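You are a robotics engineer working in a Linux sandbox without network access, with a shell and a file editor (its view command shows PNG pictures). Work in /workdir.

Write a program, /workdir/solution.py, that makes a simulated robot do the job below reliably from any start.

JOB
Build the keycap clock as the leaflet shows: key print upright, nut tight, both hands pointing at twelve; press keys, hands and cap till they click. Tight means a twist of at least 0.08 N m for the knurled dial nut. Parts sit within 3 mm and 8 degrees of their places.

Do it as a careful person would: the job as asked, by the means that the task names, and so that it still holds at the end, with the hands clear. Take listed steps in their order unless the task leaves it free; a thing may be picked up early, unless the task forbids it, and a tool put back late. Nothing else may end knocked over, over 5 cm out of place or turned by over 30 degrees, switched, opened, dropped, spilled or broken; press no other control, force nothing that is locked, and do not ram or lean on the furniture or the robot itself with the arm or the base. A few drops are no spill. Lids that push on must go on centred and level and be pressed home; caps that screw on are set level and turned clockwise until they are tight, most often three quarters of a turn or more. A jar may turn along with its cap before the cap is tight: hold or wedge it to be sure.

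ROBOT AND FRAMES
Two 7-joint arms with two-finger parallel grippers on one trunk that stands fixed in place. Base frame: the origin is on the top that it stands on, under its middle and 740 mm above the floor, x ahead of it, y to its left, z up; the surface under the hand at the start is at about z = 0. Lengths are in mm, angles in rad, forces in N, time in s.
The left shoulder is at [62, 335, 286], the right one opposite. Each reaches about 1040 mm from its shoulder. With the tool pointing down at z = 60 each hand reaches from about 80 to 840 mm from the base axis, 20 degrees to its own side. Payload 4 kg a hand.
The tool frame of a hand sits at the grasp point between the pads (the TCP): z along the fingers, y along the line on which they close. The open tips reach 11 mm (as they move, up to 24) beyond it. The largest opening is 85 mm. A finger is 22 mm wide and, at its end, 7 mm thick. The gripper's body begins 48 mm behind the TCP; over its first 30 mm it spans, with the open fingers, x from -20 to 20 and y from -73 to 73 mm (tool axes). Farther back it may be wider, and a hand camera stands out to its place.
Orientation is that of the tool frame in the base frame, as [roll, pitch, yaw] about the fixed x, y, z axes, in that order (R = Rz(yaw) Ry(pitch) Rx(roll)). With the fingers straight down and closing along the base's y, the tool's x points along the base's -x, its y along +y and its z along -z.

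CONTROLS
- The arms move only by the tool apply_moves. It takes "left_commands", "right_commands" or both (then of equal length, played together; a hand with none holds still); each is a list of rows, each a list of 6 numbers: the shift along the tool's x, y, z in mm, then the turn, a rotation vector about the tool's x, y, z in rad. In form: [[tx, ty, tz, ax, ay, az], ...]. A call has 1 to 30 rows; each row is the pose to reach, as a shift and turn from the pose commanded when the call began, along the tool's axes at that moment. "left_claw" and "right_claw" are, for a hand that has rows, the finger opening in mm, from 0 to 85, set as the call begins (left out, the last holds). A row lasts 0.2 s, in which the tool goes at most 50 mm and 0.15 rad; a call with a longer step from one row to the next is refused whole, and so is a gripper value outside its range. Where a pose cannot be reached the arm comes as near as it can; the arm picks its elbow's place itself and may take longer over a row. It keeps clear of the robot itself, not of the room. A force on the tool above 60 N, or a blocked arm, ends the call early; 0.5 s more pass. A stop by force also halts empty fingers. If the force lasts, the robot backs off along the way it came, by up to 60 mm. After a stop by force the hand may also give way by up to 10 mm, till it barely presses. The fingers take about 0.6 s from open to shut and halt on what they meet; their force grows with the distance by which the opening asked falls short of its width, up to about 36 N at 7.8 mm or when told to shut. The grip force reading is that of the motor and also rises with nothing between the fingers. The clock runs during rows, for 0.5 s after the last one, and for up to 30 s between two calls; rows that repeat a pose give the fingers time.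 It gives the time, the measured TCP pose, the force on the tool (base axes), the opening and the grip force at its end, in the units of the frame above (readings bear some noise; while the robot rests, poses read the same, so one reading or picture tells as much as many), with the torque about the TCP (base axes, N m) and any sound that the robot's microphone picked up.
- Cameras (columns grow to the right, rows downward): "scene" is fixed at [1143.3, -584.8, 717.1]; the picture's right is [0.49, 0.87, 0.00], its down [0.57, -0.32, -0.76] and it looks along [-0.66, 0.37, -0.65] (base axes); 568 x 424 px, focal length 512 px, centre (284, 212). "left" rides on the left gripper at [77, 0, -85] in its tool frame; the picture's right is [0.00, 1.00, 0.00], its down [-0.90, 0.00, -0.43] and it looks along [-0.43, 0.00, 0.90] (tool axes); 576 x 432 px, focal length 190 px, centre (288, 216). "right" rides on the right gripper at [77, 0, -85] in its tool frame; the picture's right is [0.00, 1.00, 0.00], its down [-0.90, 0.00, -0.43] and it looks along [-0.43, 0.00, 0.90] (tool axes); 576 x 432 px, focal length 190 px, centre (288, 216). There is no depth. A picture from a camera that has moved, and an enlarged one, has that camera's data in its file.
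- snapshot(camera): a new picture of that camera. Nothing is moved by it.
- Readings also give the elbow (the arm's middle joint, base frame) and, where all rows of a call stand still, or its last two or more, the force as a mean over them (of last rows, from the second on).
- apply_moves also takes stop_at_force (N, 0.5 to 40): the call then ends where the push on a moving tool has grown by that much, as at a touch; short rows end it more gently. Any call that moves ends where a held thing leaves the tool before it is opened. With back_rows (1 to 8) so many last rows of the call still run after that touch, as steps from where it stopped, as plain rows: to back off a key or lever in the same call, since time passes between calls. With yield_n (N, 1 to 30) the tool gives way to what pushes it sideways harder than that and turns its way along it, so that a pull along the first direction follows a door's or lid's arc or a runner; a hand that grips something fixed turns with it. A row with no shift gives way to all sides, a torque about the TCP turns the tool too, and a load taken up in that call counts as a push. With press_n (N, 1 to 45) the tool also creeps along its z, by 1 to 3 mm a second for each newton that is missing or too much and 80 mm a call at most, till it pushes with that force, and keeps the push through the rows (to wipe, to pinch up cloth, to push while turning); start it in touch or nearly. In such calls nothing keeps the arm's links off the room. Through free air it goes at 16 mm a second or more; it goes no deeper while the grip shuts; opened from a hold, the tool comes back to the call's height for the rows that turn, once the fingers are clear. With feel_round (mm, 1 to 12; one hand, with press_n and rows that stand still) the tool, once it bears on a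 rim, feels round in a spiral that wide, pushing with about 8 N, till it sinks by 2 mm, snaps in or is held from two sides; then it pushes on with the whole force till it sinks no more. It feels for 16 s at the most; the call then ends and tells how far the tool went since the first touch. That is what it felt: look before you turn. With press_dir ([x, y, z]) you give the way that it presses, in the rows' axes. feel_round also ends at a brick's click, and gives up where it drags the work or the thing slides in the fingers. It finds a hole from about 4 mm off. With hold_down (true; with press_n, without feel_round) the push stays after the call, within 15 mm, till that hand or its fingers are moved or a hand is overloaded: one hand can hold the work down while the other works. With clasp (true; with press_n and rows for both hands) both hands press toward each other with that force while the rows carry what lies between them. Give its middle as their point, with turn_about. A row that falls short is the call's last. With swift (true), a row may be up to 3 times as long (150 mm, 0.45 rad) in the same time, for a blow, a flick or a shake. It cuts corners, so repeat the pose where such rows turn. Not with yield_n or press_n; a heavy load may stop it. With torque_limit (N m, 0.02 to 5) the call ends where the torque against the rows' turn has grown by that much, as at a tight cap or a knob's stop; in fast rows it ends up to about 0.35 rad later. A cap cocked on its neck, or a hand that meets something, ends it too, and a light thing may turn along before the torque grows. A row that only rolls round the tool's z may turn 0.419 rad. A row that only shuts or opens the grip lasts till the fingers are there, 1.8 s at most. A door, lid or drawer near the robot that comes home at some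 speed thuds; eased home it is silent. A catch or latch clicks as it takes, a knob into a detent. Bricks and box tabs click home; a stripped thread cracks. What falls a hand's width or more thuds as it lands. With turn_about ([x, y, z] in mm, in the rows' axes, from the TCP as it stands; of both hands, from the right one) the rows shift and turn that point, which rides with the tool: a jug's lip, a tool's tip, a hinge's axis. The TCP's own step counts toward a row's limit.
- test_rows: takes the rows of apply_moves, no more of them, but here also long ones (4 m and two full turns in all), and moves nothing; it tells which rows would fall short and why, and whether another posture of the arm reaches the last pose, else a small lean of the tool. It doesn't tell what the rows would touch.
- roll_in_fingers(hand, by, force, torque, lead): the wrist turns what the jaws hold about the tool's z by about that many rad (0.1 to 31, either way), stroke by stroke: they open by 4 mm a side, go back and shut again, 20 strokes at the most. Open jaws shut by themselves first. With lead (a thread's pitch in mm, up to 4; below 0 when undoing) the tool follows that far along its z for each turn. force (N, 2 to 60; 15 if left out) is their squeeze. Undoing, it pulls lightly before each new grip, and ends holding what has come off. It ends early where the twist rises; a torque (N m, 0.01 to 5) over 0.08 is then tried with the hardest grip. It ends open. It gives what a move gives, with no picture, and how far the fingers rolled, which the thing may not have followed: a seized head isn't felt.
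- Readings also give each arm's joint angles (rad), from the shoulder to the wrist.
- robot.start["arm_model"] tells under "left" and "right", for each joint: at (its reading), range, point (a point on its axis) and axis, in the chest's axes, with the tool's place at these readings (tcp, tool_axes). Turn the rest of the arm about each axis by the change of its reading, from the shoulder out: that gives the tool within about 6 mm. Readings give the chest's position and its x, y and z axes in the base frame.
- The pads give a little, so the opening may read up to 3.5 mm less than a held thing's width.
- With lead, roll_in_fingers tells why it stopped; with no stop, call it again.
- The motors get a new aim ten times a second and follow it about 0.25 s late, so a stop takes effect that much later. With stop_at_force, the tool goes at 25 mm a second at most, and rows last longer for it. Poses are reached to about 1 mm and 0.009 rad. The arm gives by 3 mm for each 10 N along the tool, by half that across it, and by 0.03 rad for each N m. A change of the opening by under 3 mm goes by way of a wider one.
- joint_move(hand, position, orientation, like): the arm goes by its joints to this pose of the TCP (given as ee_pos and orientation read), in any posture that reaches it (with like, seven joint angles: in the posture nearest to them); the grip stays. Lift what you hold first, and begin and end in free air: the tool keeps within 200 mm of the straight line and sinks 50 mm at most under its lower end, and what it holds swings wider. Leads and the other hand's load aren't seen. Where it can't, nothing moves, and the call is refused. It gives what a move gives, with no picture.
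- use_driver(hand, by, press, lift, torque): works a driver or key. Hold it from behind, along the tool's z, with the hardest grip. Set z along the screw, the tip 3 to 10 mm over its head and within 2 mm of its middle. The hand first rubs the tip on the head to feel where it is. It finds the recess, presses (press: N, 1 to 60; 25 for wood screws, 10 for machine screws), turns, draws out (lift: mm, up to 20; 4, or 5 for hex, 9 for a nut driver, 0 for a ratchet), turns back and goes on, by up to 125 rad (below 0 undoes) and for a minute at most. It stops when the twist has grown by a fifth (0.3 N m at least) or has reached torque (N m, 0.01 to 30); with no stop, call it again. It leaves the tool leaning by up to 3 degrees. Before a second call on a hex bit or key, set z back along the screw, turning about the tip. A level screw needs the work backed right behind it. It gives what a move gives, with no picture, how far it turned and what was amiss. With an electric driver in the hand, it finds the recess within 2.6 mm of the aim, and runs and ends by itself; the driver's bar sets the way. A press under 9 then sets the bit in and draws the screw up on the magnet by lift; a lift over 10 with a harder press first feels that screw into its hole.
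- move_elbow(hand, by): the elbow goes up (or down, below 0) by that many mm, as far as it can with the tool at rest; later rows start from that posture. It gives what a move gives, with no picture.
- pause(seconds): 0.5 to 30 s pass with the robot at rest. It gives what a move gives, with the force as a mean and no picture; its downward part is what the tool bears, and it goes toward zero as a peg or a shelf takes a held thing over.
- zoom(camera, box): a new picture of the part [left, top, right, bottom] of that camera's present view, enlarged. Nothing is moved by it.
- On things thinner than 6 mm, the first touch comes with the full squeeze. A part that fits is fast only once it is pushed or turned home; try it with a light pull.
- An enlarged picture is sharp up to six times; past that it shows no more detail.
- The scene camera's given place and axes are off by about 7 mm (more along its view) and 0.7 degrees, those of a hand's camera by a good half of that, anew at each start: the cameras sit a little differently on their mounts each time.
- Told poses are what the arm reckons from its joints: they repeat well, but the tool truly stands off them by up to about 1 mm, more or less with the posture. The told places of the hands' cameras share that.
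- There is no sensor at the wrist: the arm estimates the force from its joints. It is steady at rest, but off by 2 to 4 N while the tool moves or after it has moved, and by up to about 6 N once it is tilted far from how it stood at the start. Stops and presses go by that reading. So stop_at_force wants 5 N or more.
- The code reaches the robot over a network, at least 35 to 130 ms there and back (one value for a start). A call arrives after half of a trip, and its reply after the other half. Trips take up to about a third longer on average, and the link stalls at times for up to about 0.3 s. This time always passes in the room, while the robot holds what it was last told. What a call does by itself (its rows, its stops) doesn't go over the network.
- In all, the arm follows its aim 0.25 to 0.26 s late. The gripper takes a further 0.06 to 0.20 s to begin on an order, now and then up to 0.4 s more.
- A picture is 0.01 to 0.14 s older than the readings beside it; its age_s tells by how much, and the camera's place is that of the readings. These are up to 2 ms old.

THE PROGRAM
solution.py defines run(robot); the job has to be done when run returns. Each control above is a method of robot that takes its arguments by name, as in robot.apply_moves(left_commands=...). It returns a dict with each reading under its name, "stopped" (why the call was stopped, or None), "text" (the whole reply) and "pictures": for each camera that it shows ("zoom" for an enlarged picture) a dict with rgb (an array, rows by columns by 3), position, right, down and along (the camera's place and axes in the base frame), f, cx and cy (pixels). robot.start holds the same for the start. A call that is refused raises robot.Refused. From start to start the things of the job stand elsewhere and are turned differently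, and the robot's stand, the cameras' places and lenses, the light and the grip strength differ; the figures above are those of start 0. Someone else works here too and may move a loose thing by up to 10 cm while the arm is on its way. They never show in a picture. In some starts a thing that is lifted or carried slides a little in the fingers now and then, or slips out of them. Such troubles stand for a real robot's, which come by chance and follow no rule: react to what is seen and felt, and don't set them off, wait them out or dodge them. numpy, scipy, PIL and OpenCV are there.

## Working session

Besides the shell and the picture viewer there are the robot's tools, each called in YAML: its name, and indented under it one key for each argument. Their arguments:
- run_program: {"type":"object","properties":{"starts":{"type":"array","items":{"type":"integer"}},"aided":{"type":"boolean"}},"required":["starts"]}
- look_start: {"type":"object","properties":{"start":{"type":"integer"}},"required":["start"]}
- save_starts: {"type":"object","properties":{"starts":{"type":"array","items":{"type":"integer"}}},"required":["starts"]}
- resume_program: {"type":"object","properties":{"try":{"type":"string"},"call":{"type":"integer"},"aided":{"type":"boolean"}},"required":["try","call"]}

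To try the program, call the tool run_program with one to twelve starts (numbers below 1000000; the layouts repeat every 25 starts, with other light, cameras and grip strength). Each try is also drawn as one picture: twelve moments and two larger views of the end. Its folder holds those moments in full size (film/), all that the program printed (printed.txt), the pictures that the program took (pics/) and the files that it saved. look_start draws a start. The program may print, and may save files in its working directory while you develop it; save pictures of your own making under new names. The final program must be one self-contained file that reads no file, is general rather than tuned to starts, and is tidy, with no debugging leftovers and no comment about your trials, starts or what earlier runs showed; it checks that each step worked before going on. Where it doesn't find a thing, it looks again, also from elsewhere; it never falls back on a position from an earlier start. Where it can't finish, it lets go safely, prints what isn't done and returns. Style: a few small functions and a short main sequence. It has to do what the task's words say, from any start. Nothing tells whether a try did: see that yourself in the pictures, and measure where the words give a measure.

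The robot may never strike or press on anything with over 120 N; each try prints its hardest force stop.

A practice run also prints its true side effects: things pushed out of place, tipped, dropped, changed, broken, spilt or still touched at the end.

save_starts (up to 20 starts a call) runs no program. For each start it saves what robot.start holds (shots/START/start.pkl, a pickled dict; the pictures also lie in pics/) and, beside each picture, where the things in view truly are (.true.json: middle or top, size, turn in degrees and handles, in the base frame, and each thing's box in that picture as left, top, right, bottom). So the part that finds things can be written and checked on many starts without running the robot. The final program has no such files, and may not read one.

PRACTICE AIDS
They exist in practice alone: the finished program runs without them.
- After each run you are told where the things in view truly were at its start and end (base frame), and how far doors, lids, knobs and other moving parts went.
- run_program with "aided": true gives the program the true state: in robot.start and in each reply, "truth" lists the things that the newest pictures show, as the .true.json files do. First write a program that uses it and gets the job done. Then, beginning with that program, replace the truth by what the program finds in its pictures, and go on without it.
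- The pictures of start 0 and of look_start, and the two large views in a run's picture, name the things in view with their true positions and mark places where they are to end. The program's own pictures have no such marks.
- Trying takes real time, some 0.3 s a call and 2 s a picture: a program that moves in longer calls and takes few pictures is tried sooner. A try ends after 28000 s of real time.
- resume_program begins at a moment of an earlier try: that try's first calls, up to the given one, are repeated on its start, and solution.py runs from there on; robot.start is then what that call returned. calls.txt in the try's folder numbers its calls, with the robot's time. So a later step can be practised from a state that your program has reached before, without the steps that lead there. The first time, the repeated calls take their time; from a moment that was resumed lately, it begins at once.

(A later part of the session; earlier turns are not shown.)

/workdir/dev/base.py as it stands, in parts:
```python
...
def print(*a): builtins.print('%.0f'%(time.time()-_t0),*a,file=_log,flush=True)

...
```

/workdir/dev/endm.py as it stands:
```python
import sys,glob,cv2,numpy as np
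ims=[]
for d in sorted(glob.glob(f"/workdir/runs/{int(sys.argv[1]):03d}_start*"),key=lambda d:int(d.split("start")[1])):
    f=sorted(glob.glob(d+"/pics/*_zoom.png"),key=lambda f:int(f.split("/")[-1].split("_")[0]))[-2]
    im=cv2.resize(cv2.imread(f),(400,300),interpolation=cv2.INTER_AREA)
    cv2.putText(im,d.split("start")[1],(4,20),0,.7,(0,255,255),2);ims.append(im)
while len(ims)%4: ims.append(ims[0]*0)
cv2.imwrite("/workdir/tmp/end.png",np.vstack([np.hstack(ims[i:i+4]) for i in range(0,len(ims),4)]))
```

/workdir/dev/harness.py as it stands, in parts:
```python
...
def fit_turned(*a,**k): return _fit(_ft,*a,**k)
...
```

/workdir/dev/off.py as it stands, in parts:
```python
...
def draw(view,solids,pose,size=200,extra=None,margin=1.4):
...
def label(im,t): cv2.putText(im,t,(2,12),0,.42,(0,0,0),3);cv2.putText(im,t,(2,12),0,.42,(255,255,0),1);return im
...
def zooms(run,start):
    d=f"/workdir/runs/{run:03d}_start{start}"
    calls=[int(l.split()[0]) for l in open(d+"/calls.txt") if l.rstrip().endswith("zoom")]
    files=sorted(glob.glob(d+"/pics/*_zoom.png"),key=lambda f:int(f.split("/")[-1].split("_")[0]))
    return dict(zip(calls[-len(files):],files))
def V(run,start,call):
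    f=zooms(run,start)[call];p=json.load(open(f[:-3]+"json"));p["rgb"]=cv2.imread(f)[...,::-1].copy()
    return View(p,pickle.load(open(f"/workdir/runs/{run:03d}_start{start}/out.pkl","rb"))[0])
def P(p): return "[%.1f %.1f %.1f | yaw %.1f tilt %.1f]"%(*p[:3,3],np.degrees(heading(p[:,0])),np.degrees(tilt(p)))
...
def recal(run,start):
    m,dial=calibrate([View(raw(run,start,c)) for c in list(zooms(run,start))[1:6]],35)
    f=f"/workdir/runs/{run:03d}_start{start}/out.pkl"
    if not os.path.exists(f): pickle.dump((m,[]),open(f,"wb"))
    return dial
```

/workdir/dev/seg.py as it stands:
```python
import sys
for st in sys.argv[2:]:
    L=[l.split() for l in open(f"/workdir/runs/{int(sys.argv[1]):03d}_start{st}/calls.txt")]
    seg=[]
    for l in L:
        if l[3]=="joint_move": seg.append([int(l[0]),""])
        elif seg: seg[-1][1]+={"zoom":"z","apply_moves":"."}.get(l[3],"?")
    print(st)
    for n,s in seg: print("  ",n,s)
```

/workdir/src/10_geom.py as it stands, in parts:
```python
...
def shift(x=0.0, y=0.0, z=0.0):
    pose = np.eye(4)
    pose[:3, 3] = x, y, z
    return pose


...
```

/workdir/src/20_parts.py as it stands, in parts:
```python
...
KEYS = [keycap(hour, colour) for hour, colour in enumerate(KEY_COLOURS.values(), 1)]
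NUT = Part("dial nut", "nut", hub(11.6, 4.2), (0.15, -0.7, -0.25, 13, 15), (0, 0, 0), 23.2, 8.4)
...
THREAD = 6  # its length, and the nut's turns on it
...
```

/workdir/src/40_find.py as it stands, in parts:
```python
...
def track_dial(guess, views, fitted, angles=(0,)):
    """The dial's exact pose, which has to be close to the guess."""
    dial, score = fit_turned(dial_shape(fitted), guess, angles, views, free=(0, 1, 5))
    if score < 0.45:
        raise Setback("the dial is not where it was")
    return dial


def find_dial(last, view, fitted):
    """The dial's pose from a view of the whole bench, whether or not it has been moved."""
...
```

resume_program:
  try: "026_start1109"
  call: 592
  aided: true

```text
start 1109: the program ran to its end; ended at 895 s after 34 calls; force stops 0; side effects: none; picture: runs/027_start1109/film.png
truly, at the start (base frame, mm): round clock dial middle [519.0, -150.0, 38.0], turned 0.0 degrees; function keycap middle [744.0, -135.0, 16.0], turned -120.0 degrees; function keycap middle [297.0, -331.0, 16.0], turned 34.0 degrees; function keycap middle [829.0, -277.0, 16.0], turned 24.0 degrees; function keycap middle [224.0, -228.0, 16.0], turned -155.0 degrees; function keycap middle [317.0, -243.0, 16.0], turned -85.0 degrees; function keycap middle [762.0, -178.0, 16.0], turned -43.0 degrees; function keycap middle [275.0, -228.0, 16.0], turned -32.0 degrees; function keycap middle [785.0, -138.0, 16.0], turned -71.0 degrees; function keycap middle [701.0, -314.0, 16.0], turned 15.0 degrees; function keycap middle [355.0, -155.0, 16.0], turned 19.0 degrees; function keycap middle [768.0, -256.0, 16.0], turned -41.0 degrees; function keycap middle [219.0, -299.0, 16.0], turned -4.0 degrees; knurled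 dial nut middle [373.0, -75.0, 14.0], turned 61.0 degrees; hour hand middle [235.0, -81.0, 13.0], turned 39.0 degrees; minute hand middle [694.0, -130.0, 13.0], turned 176.0 degrees
truly, at the end (base frame, mm): round clock dial middle [523.0, -147.0, 38.0], turned -1.0 degrees; function keycap middle [564.0, -88.0, 40.0], turned 0.0 degrees; function keycap middle [593.0, -117.0, 40.0], turned 0.0 degrees; function keycap middle [603.0, -157.0, 40.0], turned 0.0 degrees; function keycap middle [592.0, -197.0, 40.0], turned -1.0 degrees; function keycap middle [563.0, -226.0, 40.0], turned 0.0 degrees; function keycap middle [522.0, -236.0, 40.0], turned 0.0 degrees; function keycap middle [483.0, -225.0, 40.0], turned 0.0 degrees; function keycap middle [454.0, -196.0, 40.0], turned -1.0 degrees; function keycap middle [443.0, -156.0, 40.0], turned 0.0 degrees; function keycap middle [454.0, -116.0, 40.0], turned 0.0 degrees; function keycap middle [524.0, -76.0, 40.0], turned 0.0 degrees; knurled dial nut middle [523.0, -156.0, 38.0], turned 44.0 degrees; hour hand middle [235.0, -80.0, 13.0], turned 39.0 degrees; minute hand middle [694.0, -130.0, 13.0], turned 176.0 degrees; centre cap middle [764.0, -49.0, 15.0], turned 59.0 degrees
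22.1 [-0.072, 0.88, -0.735, 1.639, 0.714, 0.915, 1.916]
{'round clock dial': [], 'knurled dial nut': []}
[ 0.23  0.13 -0.01  0.25  0.04  0.08  0.19  0.07  0.12  0.15  0.07 -0.02
  0.02  0.24  0.05 -0.08] 0.095625 0.023733032590410777 {'round clock dial': [], 'knurled dial nut': []}
open [-0.04 -0.09 -0.08  0.03  0.02 -0.1  -0.02 -0.03 -0.06 -0.06 -0.04 -0.15
 -0.03  0.01] -0.045714285714285714 0.012726089453154071
```

```bash
cd /workdir && ./build && cmp solution.py old/final_c.py && cmp solution.py runs/026_start200/solution.py && echo same
```

```text
undefined set() 1146 lines
same
```

run_program:
  starts: [1311,1413,1514,1615,1716,1817,1918,2019,2120,2221,2323,2424]

```text
start 1311: the program ran to its end; ended at 1112 s after 743 calls; force stops 0; side effects: none; picture: runs/028_start1311/film.png
truly, at the start (base frame, mm): round clock dial middle [525.0, -138.0, 38.0], turned -1.0 degrees; function keycap middle [704.0, -205.0, 16.0], turned 79.0 degrees; function keycap middle [300.0, -337.0, 8.0], turned -164.0 degrees; function keycap middle [829.0, -276.0, 16.0], turned 158.0 degrees; function keycap middle [269.0, -217.0, 16.0], turned -155.0 degrees; function keycap middle [389.0, -315.0, 16.0], turned 10.0 degrees; function keycap middle [738.0, -133.0, 16.0], turned -52.0 degrees; function keycap middle [305.0, -184.0, 16.0], turned 2.0 degrees; function keycap middle [864.0, -193.0, 16.0], turned -176.0 degrees; function keycap middle [663.0, -275.0, 16.0], turned -82.0 degrees; function keycap middle [352.0, -197.0, 16.0], turned -109.0 degrees; function keycap middle [744.0, -261.0, 16.0], turned 1.0 degrees; function keycap middle [189.0, -346.0, 7.0], turned -21.0 degrees; knurled dial nut middle [356.0, -95.0, 14.0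], turned -1.0 degrees; hour hand middle [219.0, -98.0, 13.0], turned 92.0 degrees; minute hand middle [741.0, -77.0, 13.0], turned -116.0 degrees
truly, at the end (base frame, mm): round clock dial middle [525.0, -135.0, 38.0], turned -11.0 degrees; function keycap middle [575.0, -84.0, 40.0], turned -11.0 degrees; function keycap middle [598.0, -118.0, 40.0], turned -10.0 degrees; function keycap middle [601.0, -160.0, 40.0], turned -11.0 degrees; function keycap middle [583.0, -197.0, 40.0], turned -11.0 degrees; function keycap middle [549.0, -220.0, 40.0], turned -11.0 degrees; function keycap middle [508.0, -223.0, 40.0], turned -11.0 degrees; function keycap middle [470.0, -205.0, 40.0], turned -10.0 degrees; function keycap middle [447.0, -171.0, 40.0], turned -11.0 degrees; function keycap middle [444.0, -129.0, 40.0], turned -11.0 degrees; function keycap middle [462.0, -92.0, 40.0], turned -11.0 degrees; function keycap middle [497.0, -69.0, 40.0], turned -11.0 degrees; function keycap middle [538.0, -66.0, 40.0], turned -11.0 degrees; knurled dial nut middle [523.0, -145.0, 38.0], turned -35.0 degrees; hour hand middle [526.0, -126.0, 48.0], turned -11.0 degrees; minute hand middle [529.0, -116.0, 57.0], turned -11.0 degrees

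start 1413: the program ran to its end; ended at 1057 s after 709 calls; force stops 0; side effects: none; picture: runs/028_start1413/film.png
truly, at the start (base frame, mm): round clock dial middle [568.0, -149.0, 38.0], turned -1.0 degrees; function keycap middle [711.0, -187.0, 16.0], turned -19.0 degrees; function keycap middle [346.0, -296.0, 16.0], turned -115.0 degrees; function keycap middle [830.0, -240.0, 16.0], turned -96.0 degrees; function keycap middle [322.0, -184.0, 16.0], turned -132.0 degrees; function keycap middle [439.0, -286.0, 16.0], turned 164.0 degrees; function keycap middle [767.0, -151.0, 16.0], turned -95.0 degrees; function keycap middle [358.0, -133.0, 16.0], turned -18.0 degrees; function keycap middle [838.0, -168.0, 16.0], turned 162.0 degrees; function keycap middle [711.0, -317.0, 16.0], turned -74.0 degrees; function keycap middle [407.0, -196.0, 16.0], turned -10.0 degrees; function keycap middle [769.0, -243.0, 16.0], turned -6.0 degrees; function keycap middle [208.0, -230.0, 16.0], turned 129.0 degrees; knurled dial nut middle [402.0, -69.0, 14.0], turned 13.0 degrees; hour hand middle [243.0, -84.0, 13.0], turned 170.0 degrees; minute hand middle [728.0, -60.0, 13.0], turned 25.0 degrees
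truly, at the end (base frame, mm): round clock dial middle [579.0, -148.0, 38.0], turned -18.0 degrees; function keycap middle [635.0, -104.0, 40.0], turned -18.0 degrees; function keycap middle [654.0, -141.0, 40.0], turned -19.0 degrees; function keycap middle [652.0, -182.0, 40.0], turned -19.0 degrees; function keycap middle [629.0, -217.0, 40.0], turned -19.0 degrees; function keycap middle [592.0, -236.0, 40.0], turned -19.0 degrees; function keycap middle [551.0, -234.0, 40.0], turned -19.0 degrees; function keycap middle [516.0, -211.0, 40.0], turned -19.0 degrees; function keycap middle [497.0, -174.0, 40.0], turned -19.0 degrees; function keycap middle [500.0, -133.0, 40.0], turned -19.0 degrees; function keycap middle [522.0, -98.0, 40.0], turned -18.0 degrees; function keycap middle [559.0, -79.0, 40.0], turned -19.0 degrees; function keycap middle [600.0, -81.0, 40.0], turned -19.0 degrees; knurled dial nut middle [576.0, -158.0, 38.0], turned -29.0 degrees; hour hand middle [581.0, -140.0, 48.0], turned -18.0 degrees; minute hand middle [585.0, -130.0, 57.0], turned -18.0 degrees

start 1514: the program ran to its end; ended at 1066 s after 739 calls; force stops 0; side effects: none; picture: runs/028_start1514/film.png
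truly, at the start (base frame, mm): round clock dial middle [520.0, -140.0, 38.0], turned 0.0 degrees; function keycap middle [713.0, -235.0, 16.0], turned -125.0 degrees; function keycap middle [317.0, -354.0, 7.0], turned -177.0 degrees; function keycap middle [829.0, -273.0, 16.0], turned -126.0 degrees; function keycap middle [215.0, -216.0, 16.0], turned -65.0 degrees; function keycap middle [419.0, -344.0, 7.0], turned 175.0 degrees; function keycap middle [732.0, -160.0, 16.0], turned -158.0 degrees; function keycap middle [302.0, -216.0, 16.0], turned 87.0 degrees; function keycap middle [802.0, -213.0, 16.0], turned -19.0 degrees; function keycap middle [674.0, -358.0, 7.0], turned 64.0 degrees; function keycap middle [394.0, -184.0, 16.0], turned -138.0 degrees; function keycap middle [747.0, -312.0, 16.0], turned 99.0 degrees; function keycap middle [208.0, -317.0, 16.0], turned 128.0 degrees; knurled dial nut middle [375.0, -94.0, 14.0], turned -91.0 degrees; hour hand middle [288.0, -95.0, 13.0], turned 95.0 degrees; minute hand middle [666.0, -112.0, 13.0], turned -170.0 degrees
truly, at the end (base frame, mm): round clock dial middle [524.0, -134.0, 38.0], turned -10.0 degrees; function keycap middle [574.0, -82.0, 40.0], turned -10.0 degrees; function keycap middle [598.0, -116.0, 40.0], turned -10.0 degrees; function keycap middle [601.0, -157.0, 40.0], turned -10.0 degrees; function keycap middle [584.0, -195.0, 40.0], turned -10.0 degrees; function keycap middle [550.0, -218.0, 40.0], turned -10.0 degrees; function keycap middle [509.0, -222.0, 40.0], turned -9.0 degrees; function keycap middle [471.0, -205.0, 40.0], turned -10.0 degrees; function keycap middle [447.0, -171.0, 40.0], turned -10.0 degrees; function keycap middle [444.0, -129.0, 40.0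], turned -10.0 degrees; function keycap middle [461.0, -92.0, 40.0], turned -10.0 degrees; function keycap middle [495.0, -68.0, 40.0], turned -10.0 degrees; function keycap middle [537.0, -65.0, 40.0], turned -10.0 degrees; knurled dial nut middle [523.0, -143.0, 38.0], turned -102.0 degrees; hour hand middle [526.0, -125.0, 48.0], turned -10.0 degrees; minute hand middle [528.0, -114.0, 57.0], turned -10.0 degrees

start 1615: the program ran to its end; ended at 1095 s after 753 calls; force stops 0; side effects: none; picture: runs/028_start1615/film.png
truly, at the start (base frame, mm): round clock dial middle [520.0, -122.0, 38.0], turned -21.0 degrees; function keycap middle [685.0, -170.0, 16.0], turned 28.0 degrees; function keycap middle [394.0, -362.0, 7.0], turned -67.0 degrees; function keycap middle [850.0, -322.0, 16.0], turned -19.0 degrees; function keycap middle [194.0, -182.0, 16.0], turned -92.0 degrees; function keycap middle [347.0, -260.0, 16.0], turned -174.0 degrees; function keycap middle [758.0, -176.0, 16.0], turned -71.0 degrees; function keycap middle [300.0, -190.0, 16.0], turned 3.0 degrees; function keycap middle [813.0, -199.0, 16.0], turned 87.0 degrees; function keycap middle [647.0, -349.0, 7.0], turned 93.0 degrees; function keycap middle [360.0, -190.0, 16.0], turned -9.0 degrees; function keycap middle [765.0, -314.0, 16.0], turned -164.0 degrees; function keycap middle [195.0, -215.0, 16.0], turned 177.0 degrees; knurled dial nut middle [331.0, -111.0, 14.0], turned 138.0 degrees; hour hand middle [215.0, -92.0, 13.0], turned 28.0 degrees; minute hand middle [691.0, -84.0, 13.0], turned -24.0 degrees
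truly, at the end (base frame, mm): round clock dial middle [527.0, -126.0, 38.0], turned -35.0 degrees; function keycap middle [594.0, -100.0, 40.0], turned -35.0 degrees; function keycap middle [601.0, -141.0, 40.0], turned -35.0 degrees; function keycap middle [587.0, -179.0, 40.0], turned -35.0 degrees; function keycap middle [555.0, -206.0, 40.0], turned -35.0 degrees; function keycap middle [514.0, -213.0, 40.0], turned -35.0 degrees; function keycap middle [475.0, -199.0, 40.0], turned -35.0 degrees; function keycap middle [449.0, -168.0, 40.0], turned -35.0 degrees; function keycap middle [441.0, -127.0, 40.0], turned -35.0 degrees; function keycap middle [455.0, -88.0, 40.0], turned -35.0 degrees; function keycap middle [487.0, -61.0, 40.0], turned -35.0 degrees; function keycap middle [528.0, -54.0, 40.0], turned -35.0 degrees; function keycap middle [567.0, -68.0, 40.0], turned -34.0 degrees; knurled dial nut middle [521.0, -134.0, 38.0], turned 102.0 degrees; hour hand middle [532.0, -118.0, 48.0], turned -35.0 degrees; minute hand middle [538.0, -110.0, 57.0], turned -35.0 degrees

start 1716: the program ran to its end; ended at 1352 s after 1024 calls; force stops 0; side effects: none; picture: runs/028_start1716/film.png
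truly, at the start (base frame, mm): round clock dial middle [520.0, -140.0, 38.0], turned 0.0 degrees; function keycap middle [647.0, -214.0, 16.0], turned 34.0 degrees; function keycap middle [300.0, -260.0, 16.0], turned -3.0 degrees; function keycap middle [841.0, -283.0, 16.0], turned -68.0 degrees; function keycap middle [224.0, -123.0, 16.0], turned 50.0 degrees; function keycap middle [386.0, -241.0, 16.0], turned -118.0 degrees; function keycap middle [758.0, -144.0, 16.0], turned -140.0 degrees; function keycap middle [300.0, -190.0, 16.0], turned 3.0 degrees; function keycap middle [849.0, -142.0, 16.0], turned 51.0 degrees; function keycap middle [707.0, -232.0, 16.0], turned 95.0 degrees; function keycap middle [317.0, -153.0, 16.0], turned -81.0 degrees; function keycap middle [744.0, -288.0, 16.0], turned 105.0 degrees; function keycap middle [253.0, -274.0, 16.0], turned 14.0 degrees; knurled dial nut middle [322.0, -55.0, 14.0], turned 28.0 degrees; hour hand middle [239.0, -59.0, 13.0], turned -10.0 degrees; minute hand middle [721.0, -57.0, 13.0], turned -14.0 degrees
truly, at the end (base frame, mm): round clock dial middle [520.0, -133.0, 38.0], turned 0.0 degrees; function keycap middle [561.0, -74.0, 40.0], turned -1.0 degrees; function keycap middle [590.0, -103.0, 40.0], turned 0.0 degrees; function keycap middle [600.0, -143.0, 40.0], turned 0.0 degrees; function keycap middle [589.0, -183.0, 40.0], turned 0.0 degrees; function keycap middle [560.0, -212.0, 40.0], turned 0.0 degrees; function keycap middle [520.0, -223.0, 40.0], turned 0.0 degrees; function keycap middle [480.0, -212.0, 40.0], turned 0.0 degrees; function keycap middle [451.0, -182.0, 40.0], turned 0.0 degrees; function keycap middle [440.0, -142.0, 40.0], turned 0.0 degrees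; function keycap middle [451.0, -102.0, 40.0], turned 0.0 degrees; function keycap middle [481.0, -73.0, 40.0], turned 0.0 degrees; function keycap middle [521.0, -63.0, 40.0], turned 0.0 degrees; knurled dial nut middle [520.0, -142.0, 38.0], turned 144.0 degrees; hour hand middle [239.0, -58.0, 13.0], turned -10.0 degrees; minute hand middle [721.0, -56.0, 13.0], turned -14.0 degrees
Not done: dial nut, hour hand, minute hand, cap (it did not reach its thread).

start 1817: the program ran to its end; ended at 1110 s after 753 calls; force stops 0; side effects: none; picture: runs/028_start1817/film.png
truly, at the start (base frame, mm): round clock dial middle [521.0, -127.0, 38.0], turned 0.0 degrees; function keycap middle [653.0, -215.0, 16.0], turned -108.0 degrees; function keycap middle [320.0, -247.0, 16.0], turned 27.0 degrees; function keycap middle [740.0, -347.0, 7.0], turned 56.0 degrees; function keycap middle [226.0, -211.0, 16.0], turned 63.0 degrees; function keycap middle [339.0, -302.0, 16.0], turned 69.0 degrees; function keycap middle [750.0, -167.0, 16.0], turned -45.0 degrees; function keycap middle [284.0, -157.0, 16.0], turned 164.0 degrees; function keycap middle [879.0, -224.0, 16.0], turned 18.0 degrees; function keycap middle [640.0, -333.0, 8.0], turned 172.0 degrees; function keycap middle [338.0, -185.0, 16.0], turned -159.0 degrees; function keycap middle [755.0, -287.0, 16.0], turned 154.0 degrees; function keycap middle [267.0, -296.0, 16.0], turned 126.0 degrees; knurled dial nut middle [367.0, -99.0, 14.0], turned -48.0 degrees; hour hand middle [292.0, -62.0, 13.0], turned -29.0 degrees; minute hand middle [666.0, -113.0, 13.0], turned 36.0 degrees
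truly, at the end (base frame, mm): round clock dial middle [473.0, -175.0, 38.0], turned -12.0 degrees; function keycap middle [525.0, -125.0, 40.0], turned -12.0 degrees; function keycap middle [547.0, -160.0, 40.0], turned -12.0 degrees; function keycap middle [549.0, -201.0, 40.0], turned -12.0 degrees; function keycap middle [530.0, -238.0, 40.0], turned -12.0 degrees; function keycap middle [495.0, -260.0, 40.0], turned -12.0 degrees; function keycap middle [454.0, -262.0, 40.0], turned -12.0 degrees; function keycap middle [417.0, -244.0, 40.0], turned -12.0 degrees; function keycap middle [395.0, -209.0, 40.0], turned -12.0 degrees; function keycap middle [393.0, -167.0, 40.0], turned -12.0 degrees; function keycap middle [412.0, -131.0, 40.0], turned -12.0 degrees; function keycap middle [446.0, -108.0, 40.0], turned -11.0 degrees; function keycap middle [488.0, -106.0, 40.0], turned -12.0 degrees; knurled dial nut middle [471.0, -184.0, 38.0], turned -86.0 degrees; hour hand middle [475.0, -166.0, 48.0], turned -12.0 degrees; minute hand middle [477.0, -156.0, 57.0], turned -12.0 degrees

start 1918: the program ran to its end; ended at 1016 s after 710 calls; force stops 0; side effects: none; picture: runs/028_start1918/film.png
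truly, at the start (base frame, mm): round clock dial middle [541.0, -169.0, 38.0], turned -91.0 degrees; function keycap middle [709.0, -193.0, 16.0], turned 106.0 degrees; function keycap middle [290.0, -291.0, 16.0], turned 48.0 degrees; function keycap middle [834.0, -312.0, 16.0], turned 78.0 degrees; function keycap middle [221.0, -150.0, 16.0], turned -16.0 degrees; function keycap middle [381.0, -273.0, 16.0], turned -132.0 degrees; function keycap middle [775.0, -222.0, 16.0], turned -148.0 degrees; function keycap middle [288.0, -188.0, 16.0], turned -121.0 degrees; function keycap middle [819.0, -218.0, 16.0], turned -177.0 degrees; function keycap middle [722.0, -238.0, 16.0], turned -89.0 degrees; function keycap middle [382.0, -162.0, 16.0], turned -42.0 degrees; function keycap middle [752.0, -359.0, 7.0], turned -173.0 degrees; function keycap middle [228.0, -281.0, 16.0], turned 39.0 degrees; knurled dial nut middle [350.0, -73.0, 14.0], turned -164.0 degrees; hour hand middle [292.0, -92.0, 13.0], turned 147.0 degrees; minute hand middle [736.0, -103.0, 13.0], turned 35.0 degrees
truly, at the end (base frame, mm): round clock dial middle [543.0, -165.0, 38.0], turned -105.0 degrees; function keycap middle [590.0, -219.0, 40.0], turned -106.0 degrees; function keycap middle [554.0, -240.0, 40.0], turned -106.0 degrees; function keycap middle [513.0, -240.0, 40.0], turned -106.0 degrees; function keycap middle [477.0, -219.0, 40.0], turned -106.0 degrees; function keycap middle [457.0, -183.0, 40.0], turned -106.0 degrees; function keycap middle [457.0, -142.0, 40.0], turned -106.0 degrees; function keycap middle [478.0, -106.0, 40.0], turned -106.0 degrees; function keycap middle [514.0, -85.0, 40.0], turned -106.0 degrees; function keycap middle [555.0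, -85.0, 40.0], turned -106.0 degrees; function keycap middle [591.0, -106.0, 40.0], turned -106.0 degrees; function keycap middle [611.0, -142.0, 40.0], turned -105.0 degrees; function keycap middle [611.0, -184.0, 40.0], turned -106.0 degrees; knurled dial nut middle [534.0, -163.0, 38.0], turned 161.0 degrees; hour hand middle [552.0, -167.0, 48.0], turned -105.0 degrees; minute hand middle [562.0, -170.0, 57.0], turned -105.0 degrees

start 2019: the program ran to its end; ended at 1112 s after 735 calls; force stops 0; side effects: none; picture: runs/028_start2019/film.png
truly, at the start (base frame, mm): round clock dial middle [498.0, -194.0, 38.0], turned 85.0 degrees; function keycap middle [647.0, -234.0, 16.0], turned 28.0 degrees; function keycap middle [284.0, -283.0, 16.0], turned 80.0 degrees; function keycap middle [805.0, -346.0, 7.0], turned 56.0 degrees; function keycap middle [142.0, -239.0, 16.0], turned -119.0 degrees; function keycap middle [333.0, -321.0, 16.0], turned 136.0 degrees; function keycap middle [727.0, -218.0, 16.0], turned 174.0 degrees; function keycap middle [263.0, -218.0, 16.0], turned -110.0 degrees; function keycap middle [804.0, -163.0, 16.0], turned -55.0 degrees; function keycap middle [684.0, -304.0, 16.0], turned 175.0 degrees; function keycap middle [348.0, -167.0, 16.0], turned 48.0 degrees; function keycap middle [727.0, -288.0, 16.0], turned 128.0 degrees; function keycap middle [202.0, -255.0, 16.0], turned -166.0 degrees; knurled dial nut middle [341.0, -122.0, 14.0], turned 56.0 degrees; hour hand middle [243.0, -93.0, 13.0], turned -9.0 degrees; minute hand middle [682.0, -103.0, 13.0], turned -118.0 degrees
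truly, at the end (base frame, mm): round clock dial middle [499.0, -196.0, 38.0], turned 81.0 degrees; function keycap middle [446.0, -147.0, 40.0], turned 81.0 degrees; function keycap middle [479.0, -123.0, 40.0], turned 81.0 degrees; function keycap middle [520.0, -118.0, 40.0], turned 81.0 degrees; function keycap middle [558.0, -134.0, 40.0], turned 81.0 degrees; function keycap middle [583.0, -168.0, 40.0], turned 81.0 degrees; function keycap middle [587.0, -209.0, 40.0], turned 81.0 degrees; function keycap middle [571.0, -247.0, 40.0], turned 81.0 degrees; function keycap middle [538.0, -271.0, 40.0], turned 81.0 degrees; function keycap middle [496.0, -276.0, 40.0], turned 81.0 degrees; function keycap middle [458.0, -260.0, 40.0], turned 81.0 degrees; function keycap middle [434.0, -226.0, 40.0], turned 82.0 degrees; function keycap middle [429.0, -185.0, 40.0], turned 82.0 degrees; knurled dial nut middle [508.0, -197.0, 38.0], turned 37.0 degrees; hour hand middle [490.0, -194.0, 48.0], turned 81.0 degrees; minute hand middle [479.0, -192.0, 57.0], turned 81.0 degrees

start 2120: the program ran to its end; ended at 1055 s after 703 calls; force stops 0; side effects: none; picture: runs/028_start2120/film.png
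truly, at the start (base frame, mm): round clock dial middle [520.0, -140.0, 38.0], turned 0.0 degrees; function keycap middle [654.0, -225.0, 16.0], turned -20.0 degrees; function keycap middle [274.0, -298.0, 16.0], turned -134.0 degrees; function keycap middle [832.0, -354.0, 8.0], turned -176.0 degrees; function keycap middle [220.0, -161.0, 16.0], turned 149.0 degrees; function keycap middle [336.0, -356.0, 7.0], turned -131.0 degrees; function keycap middle [754.0, -215.0, 16.0], turned -8.0 degrees; function keycap middle [283.0, -239.0, 16.0], turned 83.0 degrees; function keycap middle [790.0, -209.0, 16.0], turned -33.0 degrees; function keycap middle [680.0, -260.0, 16.0], turned -10.0 degrees; function keycap middle [323.0, -220.0, 16.0], turned -141.0 degrees; function keycap middle [764.0, -267.0, 16.0], turned -15.0 degrees; function keycap middle [154.0, -289.0, 16.0], turned -178.0 degrees; knurled dial nut middle [372.0, -146.0, 14.0], turned -103.0 degrees; hour hand middle [291.0, -101.0, 13.0], turned -163.0 degrees; minute hand middle [704.0, -81.0, 13.0], turned 132.0 degrees
truly, at the end (base frame, mm): round clock dial middle [525.0, -143.0, 38.0], turned -5.0 degrees; function keycap middle [570.0, -87.0, 40.0], turned -4.0 degrees; function keycap middle [597.0, -119.0, 40.0], turned -4.0 degrees; function keycap middle [604.0, -159.0, 40.0], turned -5.0 degrees; function keycap middle [590.0, -198.0, 40.0], turned -5.0 degrees; function keycap middle [559.0, -225.0, 40.0], turned -5.0 degrees; function keycap middle [518.0, -233.0, 40.0], turned -5.0 degrees; function keycap middle [479.0, -219.0, 40.0], turned -5.0 degrees; function keycap middle [452.0, -187.0, 40.0], turned -5.0 degrees; function keycap middle [445.0, -146.0, 40.0],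 turned -4.0 degrees; function keycap middle [459.0, -107.0, 40.0], turned -4.0 degrees; function keycap middle [490.0, -81.0, 40.0], turned -5.0 degrees; function keycap middle [531.0, -73.0, 40.0], turned -5.0 degrees; knurled dial nut middle [524.0, -153.0, 38.0], turned -116.0 degrees; hour hand middle [526.0, -134.0, 48.0], turned -4.0 degrees; minute hand middle [527.0, -124.0, 57.0], turned -5.0 degrees

start 2221: the program ran to its end; ended at 955 s after 655 calls; force stops 0; side effects: none; picture: runs/028_start2221/film.png
truly, at the start (base frame, mm): round clock dial middle [525.0, -142.0, 38.0], turned 0.0 degrees; function keycap middle [663.0, -206.0, 16.0], turned 132.0 degrees; function keycap middle [320.0, -266.0, 16.0], turned -160.0 degrees; function keycap middle [791.0, -327.0, 16.0], turned -121.0 degrees; function keycap middle [195.0, -178.0, 16.0], turned -162.0 degrees; function keycap middle [355.0, -331.0, 16.0], turned -44.0 degrees; function keycap middle [726.0, -169.0, 16.0], turned 43.0 degrees; function keycap middle [305.0, -192.0, 16.0], turned 3.0 degrees; function keycap middle [794.0, -208.0, 16.0], turned -75.0 degrees; function keycap middle [655.0, -314.0, 16.0], turned -140.0 degrees; function keycap middle [395.0, -205.0, 16.0], turned -18.0 degrees; function keycap middle [713.0, -271.0, 16.0], turned 13.0 degrees; function keycap middle [280.0, -312.0, 16.0], turned -122.0 degrees; knurled dial nut middle [380.0, -143.0, 14.0], turned 46.0 degrees; hour hand middle [333.0, -42.0, 13.0], turned -43.0 degrees; minute hand middle [684.0, -80.0, 13.0], turned 89.0 degrees
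truly, at the end (base frame, mm): round clock dial middle [533.0, -132.0, 38.0], turned -14.0 degrees; function keycap middle [586.0, -84.0, 40.0], turned -14.0 degrees; function keycap middle [607.0, -119.0, 40.0], turned -14.0 degrees; function keycap middle [608.0, -161.0, 40.0], turned -15.0 degrees; function keycap middle [588.0, -197.0, 40.0], turned -14.0 degrees; function keycap middle [553.0, -218.0, 40.0], turned -14.0 degrees; function keycap middle [511.0, -219.0, 40.0], turned -14.0 degrees; function keycap middle [475.0, -200.0, 40.0], turned -14.0 degrees; function keycap middle [454.0, -164.0, 40.0], turned -14.0 degrees; function keycap middle [453.0, -123.0, 40.0], turned -14.0 degrees; function keycap middle [472.0, -86.0, 40.0], turned -14.0 degrees; function keycap middle [508.0, -65.0, 40.0], turned -14.0 degrees; function keycap middle [549.0, -64.0, 40.0], turned -14.0 degrees; knurled dial nut middle [530.0, -142.0, 38.0], turned 18.0 degrees; hour hand middle [535.0, -124.0, 48.0], turned -14.0 degrees; minute hand middle [537.0, -113.0, 57.0], turned -14.0 degrees

start 2323: the program ran to its end; ended at 1072 s after 728 calls; force stops 0; side effects: none; picture: runs/028_start2323/film.png
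truly, at the start (base frame, mm): round clock dial middle [520.0, -140.0, 38.0], turned 0.0 degrees; function keycap middle [657.0, -223.0, 16.0], turned -144.0 degrees; function keycap middle [289.0, -269.0, 16.0], turned 116.0 degrees; function keycap middle [783.0, -347.0, 7.0], turned -179.0 degrees; function keycap middle [186.0, -232.0, 16.0], turned 72.0 degrees; function keycap middle [372.0, -307.0, 16.0], turned -95.0 degrees; function keycap middle [733.0, -166.0, 16.0], turned 31.0 degrees; function keycap middle [300.0, -190.0, 16.0], turned 3.0 degrees; function keycap middle [843.0, -233.0, 16.0], turned -126.0 degrees; function keycap middle [726.0, -358.0, 7.0], turned 1.0 degrees; function keycap middle [336.0, -215.0, 16.0], turned -139.0 degrees; function keycap middle [724.0, -299.0, 16.0], turned -159.0 degrees; function keycap middle [271.0, -306.0, 16.0], turned 94.0 degrees; knurled dial nut middle [323.0, -117.0, 14.0], turned -142.0 degrees; hour hand middle [214.0, -102.0, 13.0], turned 83.0 degrees; minute hand middle [661.0, -112.0, 13.0], turned 162.0 degrees
truly, at the end (base frame, mm): round clock dial middle [522.0, -136.0, 38.0], turned -11.0 degrees; function keycap middle [573.0, -85.0, 40.0], turned -12.0 degrees; function keycap middle [596.0, -120.0, 40.0], turned -12.0 degrees; function keycap middle [598.0, -161.0, 40.0], turned -12.0 degrees; function keycap middle [580.0, -198.0, 40.0], turned -12.0 degrees; function keycap middle [546.0, -221.0, 40.0], turned -12.0 degrees; function keycap middle [504.0, -224.0, 40.0], turned -12.0 degrees; function keycap middle [467.0, -205.0, 40.0], turned -12.0 degrees; function keycap middle [444.0, -171.0, 40.0], turned -12.0 degrees; function keycap middle [441.0, -130.0, 40.0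], turned -12.0 degrees; function keycap middle [460.0, -92.0, 40.0], turned -12.0 degrees; function keycap middle [494.0, -69.0, 40.0], turned -11.0 degrees; function keycap middle [536.0, -67.0, 40.0], turned -12.0 degrees; knurled dial nut middle [520.0, -145.0, 38.0], turned -176.0 degrees; hour hand middle [524.0, -127.0, 48.0], turned -11.0 degrees; minute hand middle [526.0, -117.0, 57.0], turned -11.0 degrees

start 2424: the program ran to its end; ended at 976 s after 682 calls; force stops 0; side effects: none; picture: runs/028_start2424/film.png
truly, at the start (base frame, mm): round clock dial middle [524.0, -199.0, 38.0], turned -78.0 degrees; function keycap middle [677.0, -212.0, 16.0], turned 115.0 degrees; function keycap middle [308.0, -361.0, 7.0], turned -88.0 degrees; function keycap middle [823.0, -309.0, 16.0], turned 25.0 degrees; function keycap middle [163.0, -184.0, 16.0], turned -107.0 degrees; function keycap middle [358.0, -327.0, 16.0], turned 40.0 degrees; function keycap middle [760.0, -186.0, 16.0], turned 103.0 degrees; function keycap middle [286.0, -229.0, 16.0], turned 3.0 degrees; function keycap middle [834.0, -161.0, 16.0], turned 106.0 degrees; function keycap middle [713.0, -266.0, 16.0], turned 85.0 degrees; function keycap middle [362.0, -222.0, 16.0], turned -89.0 degrees; function keycap middle [763.0, -305.0, 16.0], turned 38.0 degrees; function keycap middle [177.0, -255.0, 16.0], turned 175.0 degrees; knurled dial nut middle [364.0, -134.0, 14.0], turned -73.0 degrees; hour hand middle [326.0, -102.0, 13.0], turned 173.0 degrees; minute hand middle [684.0, -98.0, 13.0], turned -2.0 degrees
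truly, at the end (base frame, mm): round clock dial middle [523.0, -204.0, 38.0], turned -81.0 degrees; function keycap middle [588.0, -235.0, 40.0], turned -82.0 degrees; function keycap middle [564.0, -268.0, 40.0], turned -81.0 degrees; function keycap middle [526.0, -285.0, 40.0], turned -82.0 degrees; function keycap middle [484.0, -280.0, 40.0], turned -81.0 degrees; function keycap middle [451.0, -256.0, 40.0], turned -81.0 degrees; function keycap middle [435.0, -218.0, 40.0], turned -82.0 degrees; function keycap middle [439.0, -177.0, 40.0], turned -81.0 degrees; function keycap middle [464.0, -143.0, 40.0], turned -82.0 degrees; function keycap middle [502.0, -127.0, 40.0], turned -82.0 degrees; function keycap middle [543.0, -131.0, 40.0], turned -81.0 degrees; function keycap middle [576.0, -156.0, 40.0], turned -81.0 degrees; function keycap middle [593.0, -194.0, 40.0], turned -81.0 degrees; knurled dial nut middle [514.0, -206.0, 38.0], turned -92.0 degrees; hour hand middle [532.0, -203.0, 48.0], turned -81.0 degrees; minute hand middle [543.0, -201.0, 57.0], turned -81.0 degrees
```

```bash
cd /workdir && for d in runs/028_*; do echo -n "${d#*start}:$(grep -c joint_move $d/calls.txt) "; done; echo; python dev/seg.py 28 1716 | tail -22; python dev/seg.py 28 1817; python dev/endm.py 28; cat dev/harness.py
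```

```text
1311:18 1413:17 1514:18 1615:21 1716:31 1817:19 1918:17 2019:17 2120:17 2221:17 2323:18 2424:17 
   321 zzz.z..z.z.....zz.........zz..
   352 zzz..z..z..z.....zz........zz..
   384 zzz.z..z.z.....zz.........zz..
   415 zzz.z..z..z..........z..z..z.....zz.........zz..
   464 zzz..z..z.z........
   484 zzz.z..z.z....zz.......zz....
   514 zzz.z..z..z.....zz.......zz....
   546 zzz.z..z..z.....zz.......zz....
   578 zzz.z..z..z.....zz.......zz....
   610 zzz.z..z..z.....zz.......zz....
   642 zzz.z..z..z.....zz.......zz....
   674 zzz.z..z..z.....zz.......zz....
   706 zzz.z..z..z.....zz.......zz....
   738 zzz.z..z..z.....zz.......zz....
   770 zzz.z..z..z.....zz.......zz....
   802 zzz.z..z..z.....zz......zz....
   833 zzz.z..z..z.....zz.......zz....
   865 zzz.z..z..z.....zz.......zz....
   897 zzz.z..z..z.....zz.......zz....
   929 zzz.z..z..z.....zz.......zz.....
   962 zzz.z..z..z.....zz.......zz....
   994 zzz.z..z..z.....zz.......zz...
1817
   2 z.z.z.z.z.z..
   16 z.z.z.z.z.z...
   31 zzz..z..z.z.....zz........zz..
   62 zzz..z..z.z.....zz.......zz.......zz...
   102 zzz..z..z.z....zz........zz..
   132 zzz..z..z..z.........z..z.z.....zz........zz...
   180 zzz..z..z.z.....zz........zz...
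   212 zzz..z..z.z.........
   233 zzz.z..z..z.........z..z..z..........z..z...z......zz........zz....
   301 zzz..z..z..z......zz........zz...
   335 zzz.z..z..z.........z..z.z.....zz.........zz..
   382 zzz..z..z...z...........z..z.z.....zz........zz..
   432 zzz..z..z..z......zz........zz..
   465 zzz..z..z.z......zz........zz..
   497 zzz..z..z..z.........z..z..z.....zz........zz..
   545 zzz..z..z..z.....zz.......zz.....z......z......z......z......z......z......z.z.z.z.z.z.z.z.z.z.z.z.z.z.z..zz..
   656 zzz..z..z.z....zz..zz......zz...
   689 zzz..z..z..z....zz..zz......zz..
   722 zzz..z..z.z.....zz........zz...

# ================================================================ DEV HARNESS
import pickle as _pk, time as _time, traceback as _tb
np.set_printoptions(precision=2, suppress=True, linewidth=220)
_log=open("log.txt","w");_t0=_time.time();_out=[]
def L(*a): print("%4.0f #%d"%(_time.time()-_t0,Proxy.n),*a,file=_log,flush=True)
def P(p): return "[%.1f %.1f %.1f | yaw %.1f tilt %.1f]"%(*p[:3,3],np.degrees(heading(p[:,0])),np.degrees(tilt(p)))
class Proxy:
    n=0;truth=None
    def __init__(s,r): s.r=r;s.start=r.start;s.Refused=r.Refused
    def __getattr__(s,name):
        def call(**kw):
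            r=getattr(s.r,name)(**kw);Proxy.n+=1
            if name=="zoom": Proxy.truth=r.get("truth")
            if "right_ee_pos" in r:
                extra=[l for l in r["text"].split("\n") if not l.startswith(("t:","left_","right_","chest","right joints allow","left joints allow")) and l!=r["stopped"]]
                o={k:v for k,v in kw.items() if k not in("right_commands","left_commands","position","orientation","like","hand")}
                L("    .",name[:5],len(kw.get("right_commands",[])),o,"t",r["t"],r["right_ee_pos"],"F",r["right_ft_force"],"M",r["right_moment"][2],"w",r["right_width"],"q",r["right_joint angles"],"STOP "+r["stopped"] if r["stopped"] else "","TEXT %s"%extra if extra else "")
            return r
        return call
def _show(v):
    if isinstance(v,np.ndarray): return P(v) if v.shape==(4,4) else str(v) if v.size<8 else "-"
    if isinstance(v,Part): return v.name
    if isinstance(v,(tuple,list)): return "("+",".join(map(_show,v))+")"
    if isinstance(v,(float,np.floating)): return "%.2f"%v
    return str(v) if isinstance(v,(int,str,bool,np.bool_,type(None))) else "-"
def _wrap(owner,name):
    f=owner[name] if isinstance(owner,dict) else getattr(owner,name)
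    def g(*a,**k):
        try: r=f(*a,**k)
        except Setback as e:
            if not hasattr(e,"told"): e.told=1;L("SETBACK in",name,_show(a),e)
            raise
        L(" ",name,_show(a),"->",_show(r));return r
    owner.__setitem__(name,g) if isinstance(owner,dict) else setattr(owner,name,g)
for _n in ("calibrate","search_pose","choose_grip"): _wrap(globals(),_n)
for _n in dir(Builder):
    if not _n.startswith("_") and _n not in("travel","persist","lookout","seat","look_at","carries","home") and callable(getattr(Builder,_n)): _wrap(Builder,_n)
_fe=fit_edges;_ft=fit_turned
def fit_edges(*a,**k): return _fit(_fe,*a,**k)
def fit_turned(*a,**k): return _fit(_ft,*a,**k)
def _fit(f,shape,pose,*a,**k):
    import sys
    p,s=f(shape,pose,*a,**k);who=sys._getframe(2).f_code.co_name
    if who=="look_at": who=sys._getframe(3).f_code.co_name
    if who not in("calibrate","search_pose","fit_turned","<listcomp>","slide_onto"):
        t=min(Proxy.truth,key=lambda t:norm(np.array(t["centre"])-moved(p,(shape[:,0].min(0)+shape[:,0].max(0))/2))+100*(("round" in t["name"])!=(who=="track_dial"))) if Proxy.truth else None
        L("   fit",who,P(p),"%.2f"%s,"d",as_row(inv(pose)@p),"" if t is None else (t["centre"],t["yaw"],t["tilt"]))
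        _out.append((Proxy.n,who,pose,p,s))
    return p,s
_run=run;_bi=Builder.__init__
def _init(s,r): _bi(s,r);Proxy.b=s
Builder.__init__=_init
def run(robot):
    try: globals().get("main",_run)(Proxy(robot))
    except BaseException: L(_tb.format_exc());raise
    finally: _pk.dump((Proxy.b.arm.mount_error,_out),open("out.pkl","wb"));L("END")
```

```bash
cd /workdir && cat > dev/t19.py <<'E'
exec(open("/workdir/dev/off.py").read())
ims=[]
def nutlook(run,st,a,b,dial):
    views=[V(run,st,a),V(run,st,b)]
    dial=track_dial(dial,views,KEYS)
    pose,score=fit_turned(NUT.shape,dial@shift(z=THREAD),[0],views[1:],free=(0,1,5))
    p3,s3=fit_turned(NUT.shape,dial@shift(z=THREAD),[0],views[1:],free=(2,))
    print(run,st,b,"off",(pose-dial)[:2,3],"score %.2f"%score,"| on axis: z %.1f score %.2f"%(p3[2,3]-dial[2,3],s3),"dial",P(dial))
    return label(draw(views[1],NUT.shape,pose,260,margin=2),f"{st}:{b}")
for run,st,n in [(28,1716,484),(28,1716,514),(28,1716,994),(26,200,497),(26,200,527),(28,1817,545)]:
    try: dial=recal(run,st)
    except Setback as e: print(e);continue
    dial=find_dial(dial,V(run,st,n+1),KEYS)
    Z=[c for c in zooms(run,st) if c>n]
    ims.append(nutlook(run,st,Z[8],Z[9],dial))
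cv2.imwrite("tmp/a.png",np.hstack(ims)[...,::-1])
E
python dev/t19.py
```

```text
28 1716 509 off [2.82 1.56] score 0.51 | on axis: z -0.6 score 0.75 dial [520.2 -147.3 33.1 | yaw -0.1 tilt 0.0]
28 1716 541 off [2.24 1.56] score 0.36 | on axis: z 1.1 score 0.59 dial [520.2 -146.8 33.1 | yaw -0.1 tilt 0.0]
28 1716 1021 off [2.59 1.68] score 0.50 | on axis: z -0.1 score 0.56 dial [519.7 -142.0 33.1 | yaw -0.2 tilt 0.0]
26 200 523 off [-0.25 -0.22] score 0.85 | on axis: z 6.6 score 0.88 dial [525.6 -144.5 33.2 | yaw 2.2 tilt 0.0]
26 200 554 off [-0.26 -0.19] score 0.80 | on axis: z 6.5 score 0.83 dial [529.7 -143.4 33.2 | yaw 2.1 tilt 0.0]
the views of the dial do not agree
```

```bash
cd /workdir && cat > dev/x.py <<'E'


def run(robot):
    print([t for t in robot.snapshot(camera="right")["truth"] if "nut" in t["name"]])
E
./build dev/x.py
cat > dev/t18.py <<'E'
exec(open("/workdir/dev/off.py").read())
Z=zooms(28,1716);ks=[c for c in Z if 466<c<543];print(ks)
ims=[]
for c in [ks[i] for i in (1,2,3,7,8,9,11,13,17,18)]:
    im=cv2.imread(Z[c]);h,w=im.shape[:2];im=im[h//2-h//5:h//2+h//5,w//2-h//5:w//2+h//5]
    ims.append(label(cv2.resize(im,(280,280),interpolation=cv2.INTER_CUBIC),str(c)))
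cv2.imwrite("tmp/a.png",np.vstack([np.hstack(ims[:5]),np.hstack(ims[5:])]))
E
python dev/t18.py
```

```text
undefined set() 1146 lines
[467, 470, 473, 475, 485, 486, 487, 489, 492, 494, 499, 500, 508, 509, 515, 516, 517, 519, 522, 525, 531, 532, 540, 541]
```

resume_program:
  try: "028_start1716"
  call: 484
  aided: true

```text
start 1716: the program ran to its end; ended at 662 s after 1 calls; force stops 0; side effects: none; picture: runs/029_start1716/film.png
truly, at the start (base frame, mm): round clock dial middle [520.0, -140.0, 38.0], turned 0.0 degrees; function keycap middle [647.0, -214.0, 16.0], turned 34.0 degrees; function keycap middle [300.0, -260.0, 16.0], turned -3.0 degrees; function keycap middle [841.0, -283.0, 16.0], turned -68.0 degrees; function keycap middle [224.0, -123.0, 16.0], turned 50.0 degrees; function keycap middle [386.0, -241.0, 16.0], turned -118.0 degrees; function keycap middle [758.0, -144.0, 16.0], turned -140.0 degrees; function keycap middle [300.0, -190.0, 16.0], turned 3.0 degrees; function keycap middle [849.0, -142.0, 16.0], turned 51.0 degrees; function keycap middle [707.0, -232.0, 16.0], turned 95.0 degrees; function keycap middle [317.0, -153.0, 16.0], turned -81.0 degrees; function keycap middle [744.0, -288.0, 16.0], turned 105.0 degrees; function keycap middle [253.0, -274.0, 16.0], turned 14.0 degrees; knurled dial nut middle [322.0, -55.0, 14.0], turned 28.0 degrees; hour hand middle [239.0, -59.0, 13.0], turned -10.0 degrees; minute hand middle [721.0, -57.0, 13.0], turned -14.0 degrees
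truly, at the end (base frame, mm): round clock dial middle [521.0, -138.0, 38.0], turned 0.0 degrees; function keycap middle [561.0, -79.0, 40.0], turned -1.0 degrees; function keycap middle [590.0, -108.0, 40.0], turned 0.0 degrees; function keycap middle [601.0, -148.0, 40.0], turned 0.0 degrees; function keycap middle [590.0, -188.0, 40.0], turned 0.0 degrees; function keycap middle [560.0, -217.0, 40.0], turned 0.0 degrees; function keycap middle [520.0, -228.0, 40.0], turned 0.0 degrees; function keycap middle [480.0, -217.0, 40.0], turned 0.0 degrees; function keycap middle [451.0, -187.0, 40.0], turned 0.0 degrees; function keycap middle [441.0, -147.0, 40.0], turned 0.0 degrees; function keycap middle [452.0, -107.0, 40.0], turned 0.0 degrees; function keycap middle [481.0, -78.0, 40.0], turned 0.0 degrees; function keycap middle [521.0, -68.0, 40.0], turned 0.0 degrees; knurled dial nut middle [359.0, -74.0, 14.0], turned 131.0 degrees; hour hand middle [239.0, -59.0, 13.0], turned -10.0 degrees; minute hand middle [721.0, -56.0, 13.0], turned -14.0 degrees
[{'name': 'knurled dial nut', 'centre': [359.0, -74.0, 14.0], 'size': [23.0, 23.0, 9.0], 'yaw': 131.0, 'tilt': 180, 'foot_top_z': [9.0, 18.0]}, {'name': 'minute hand', 'centre': [721.0, -56.0, 13.0], 'size': [15.0, 74.0, 8.0], 'yaw': -14.0, 'tilt': 0, 'foot_top_z': [9.0, 18.0]}]
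```

```bash
cd /workdir && ./build
```

```text
undefined set() 1146 lines
```

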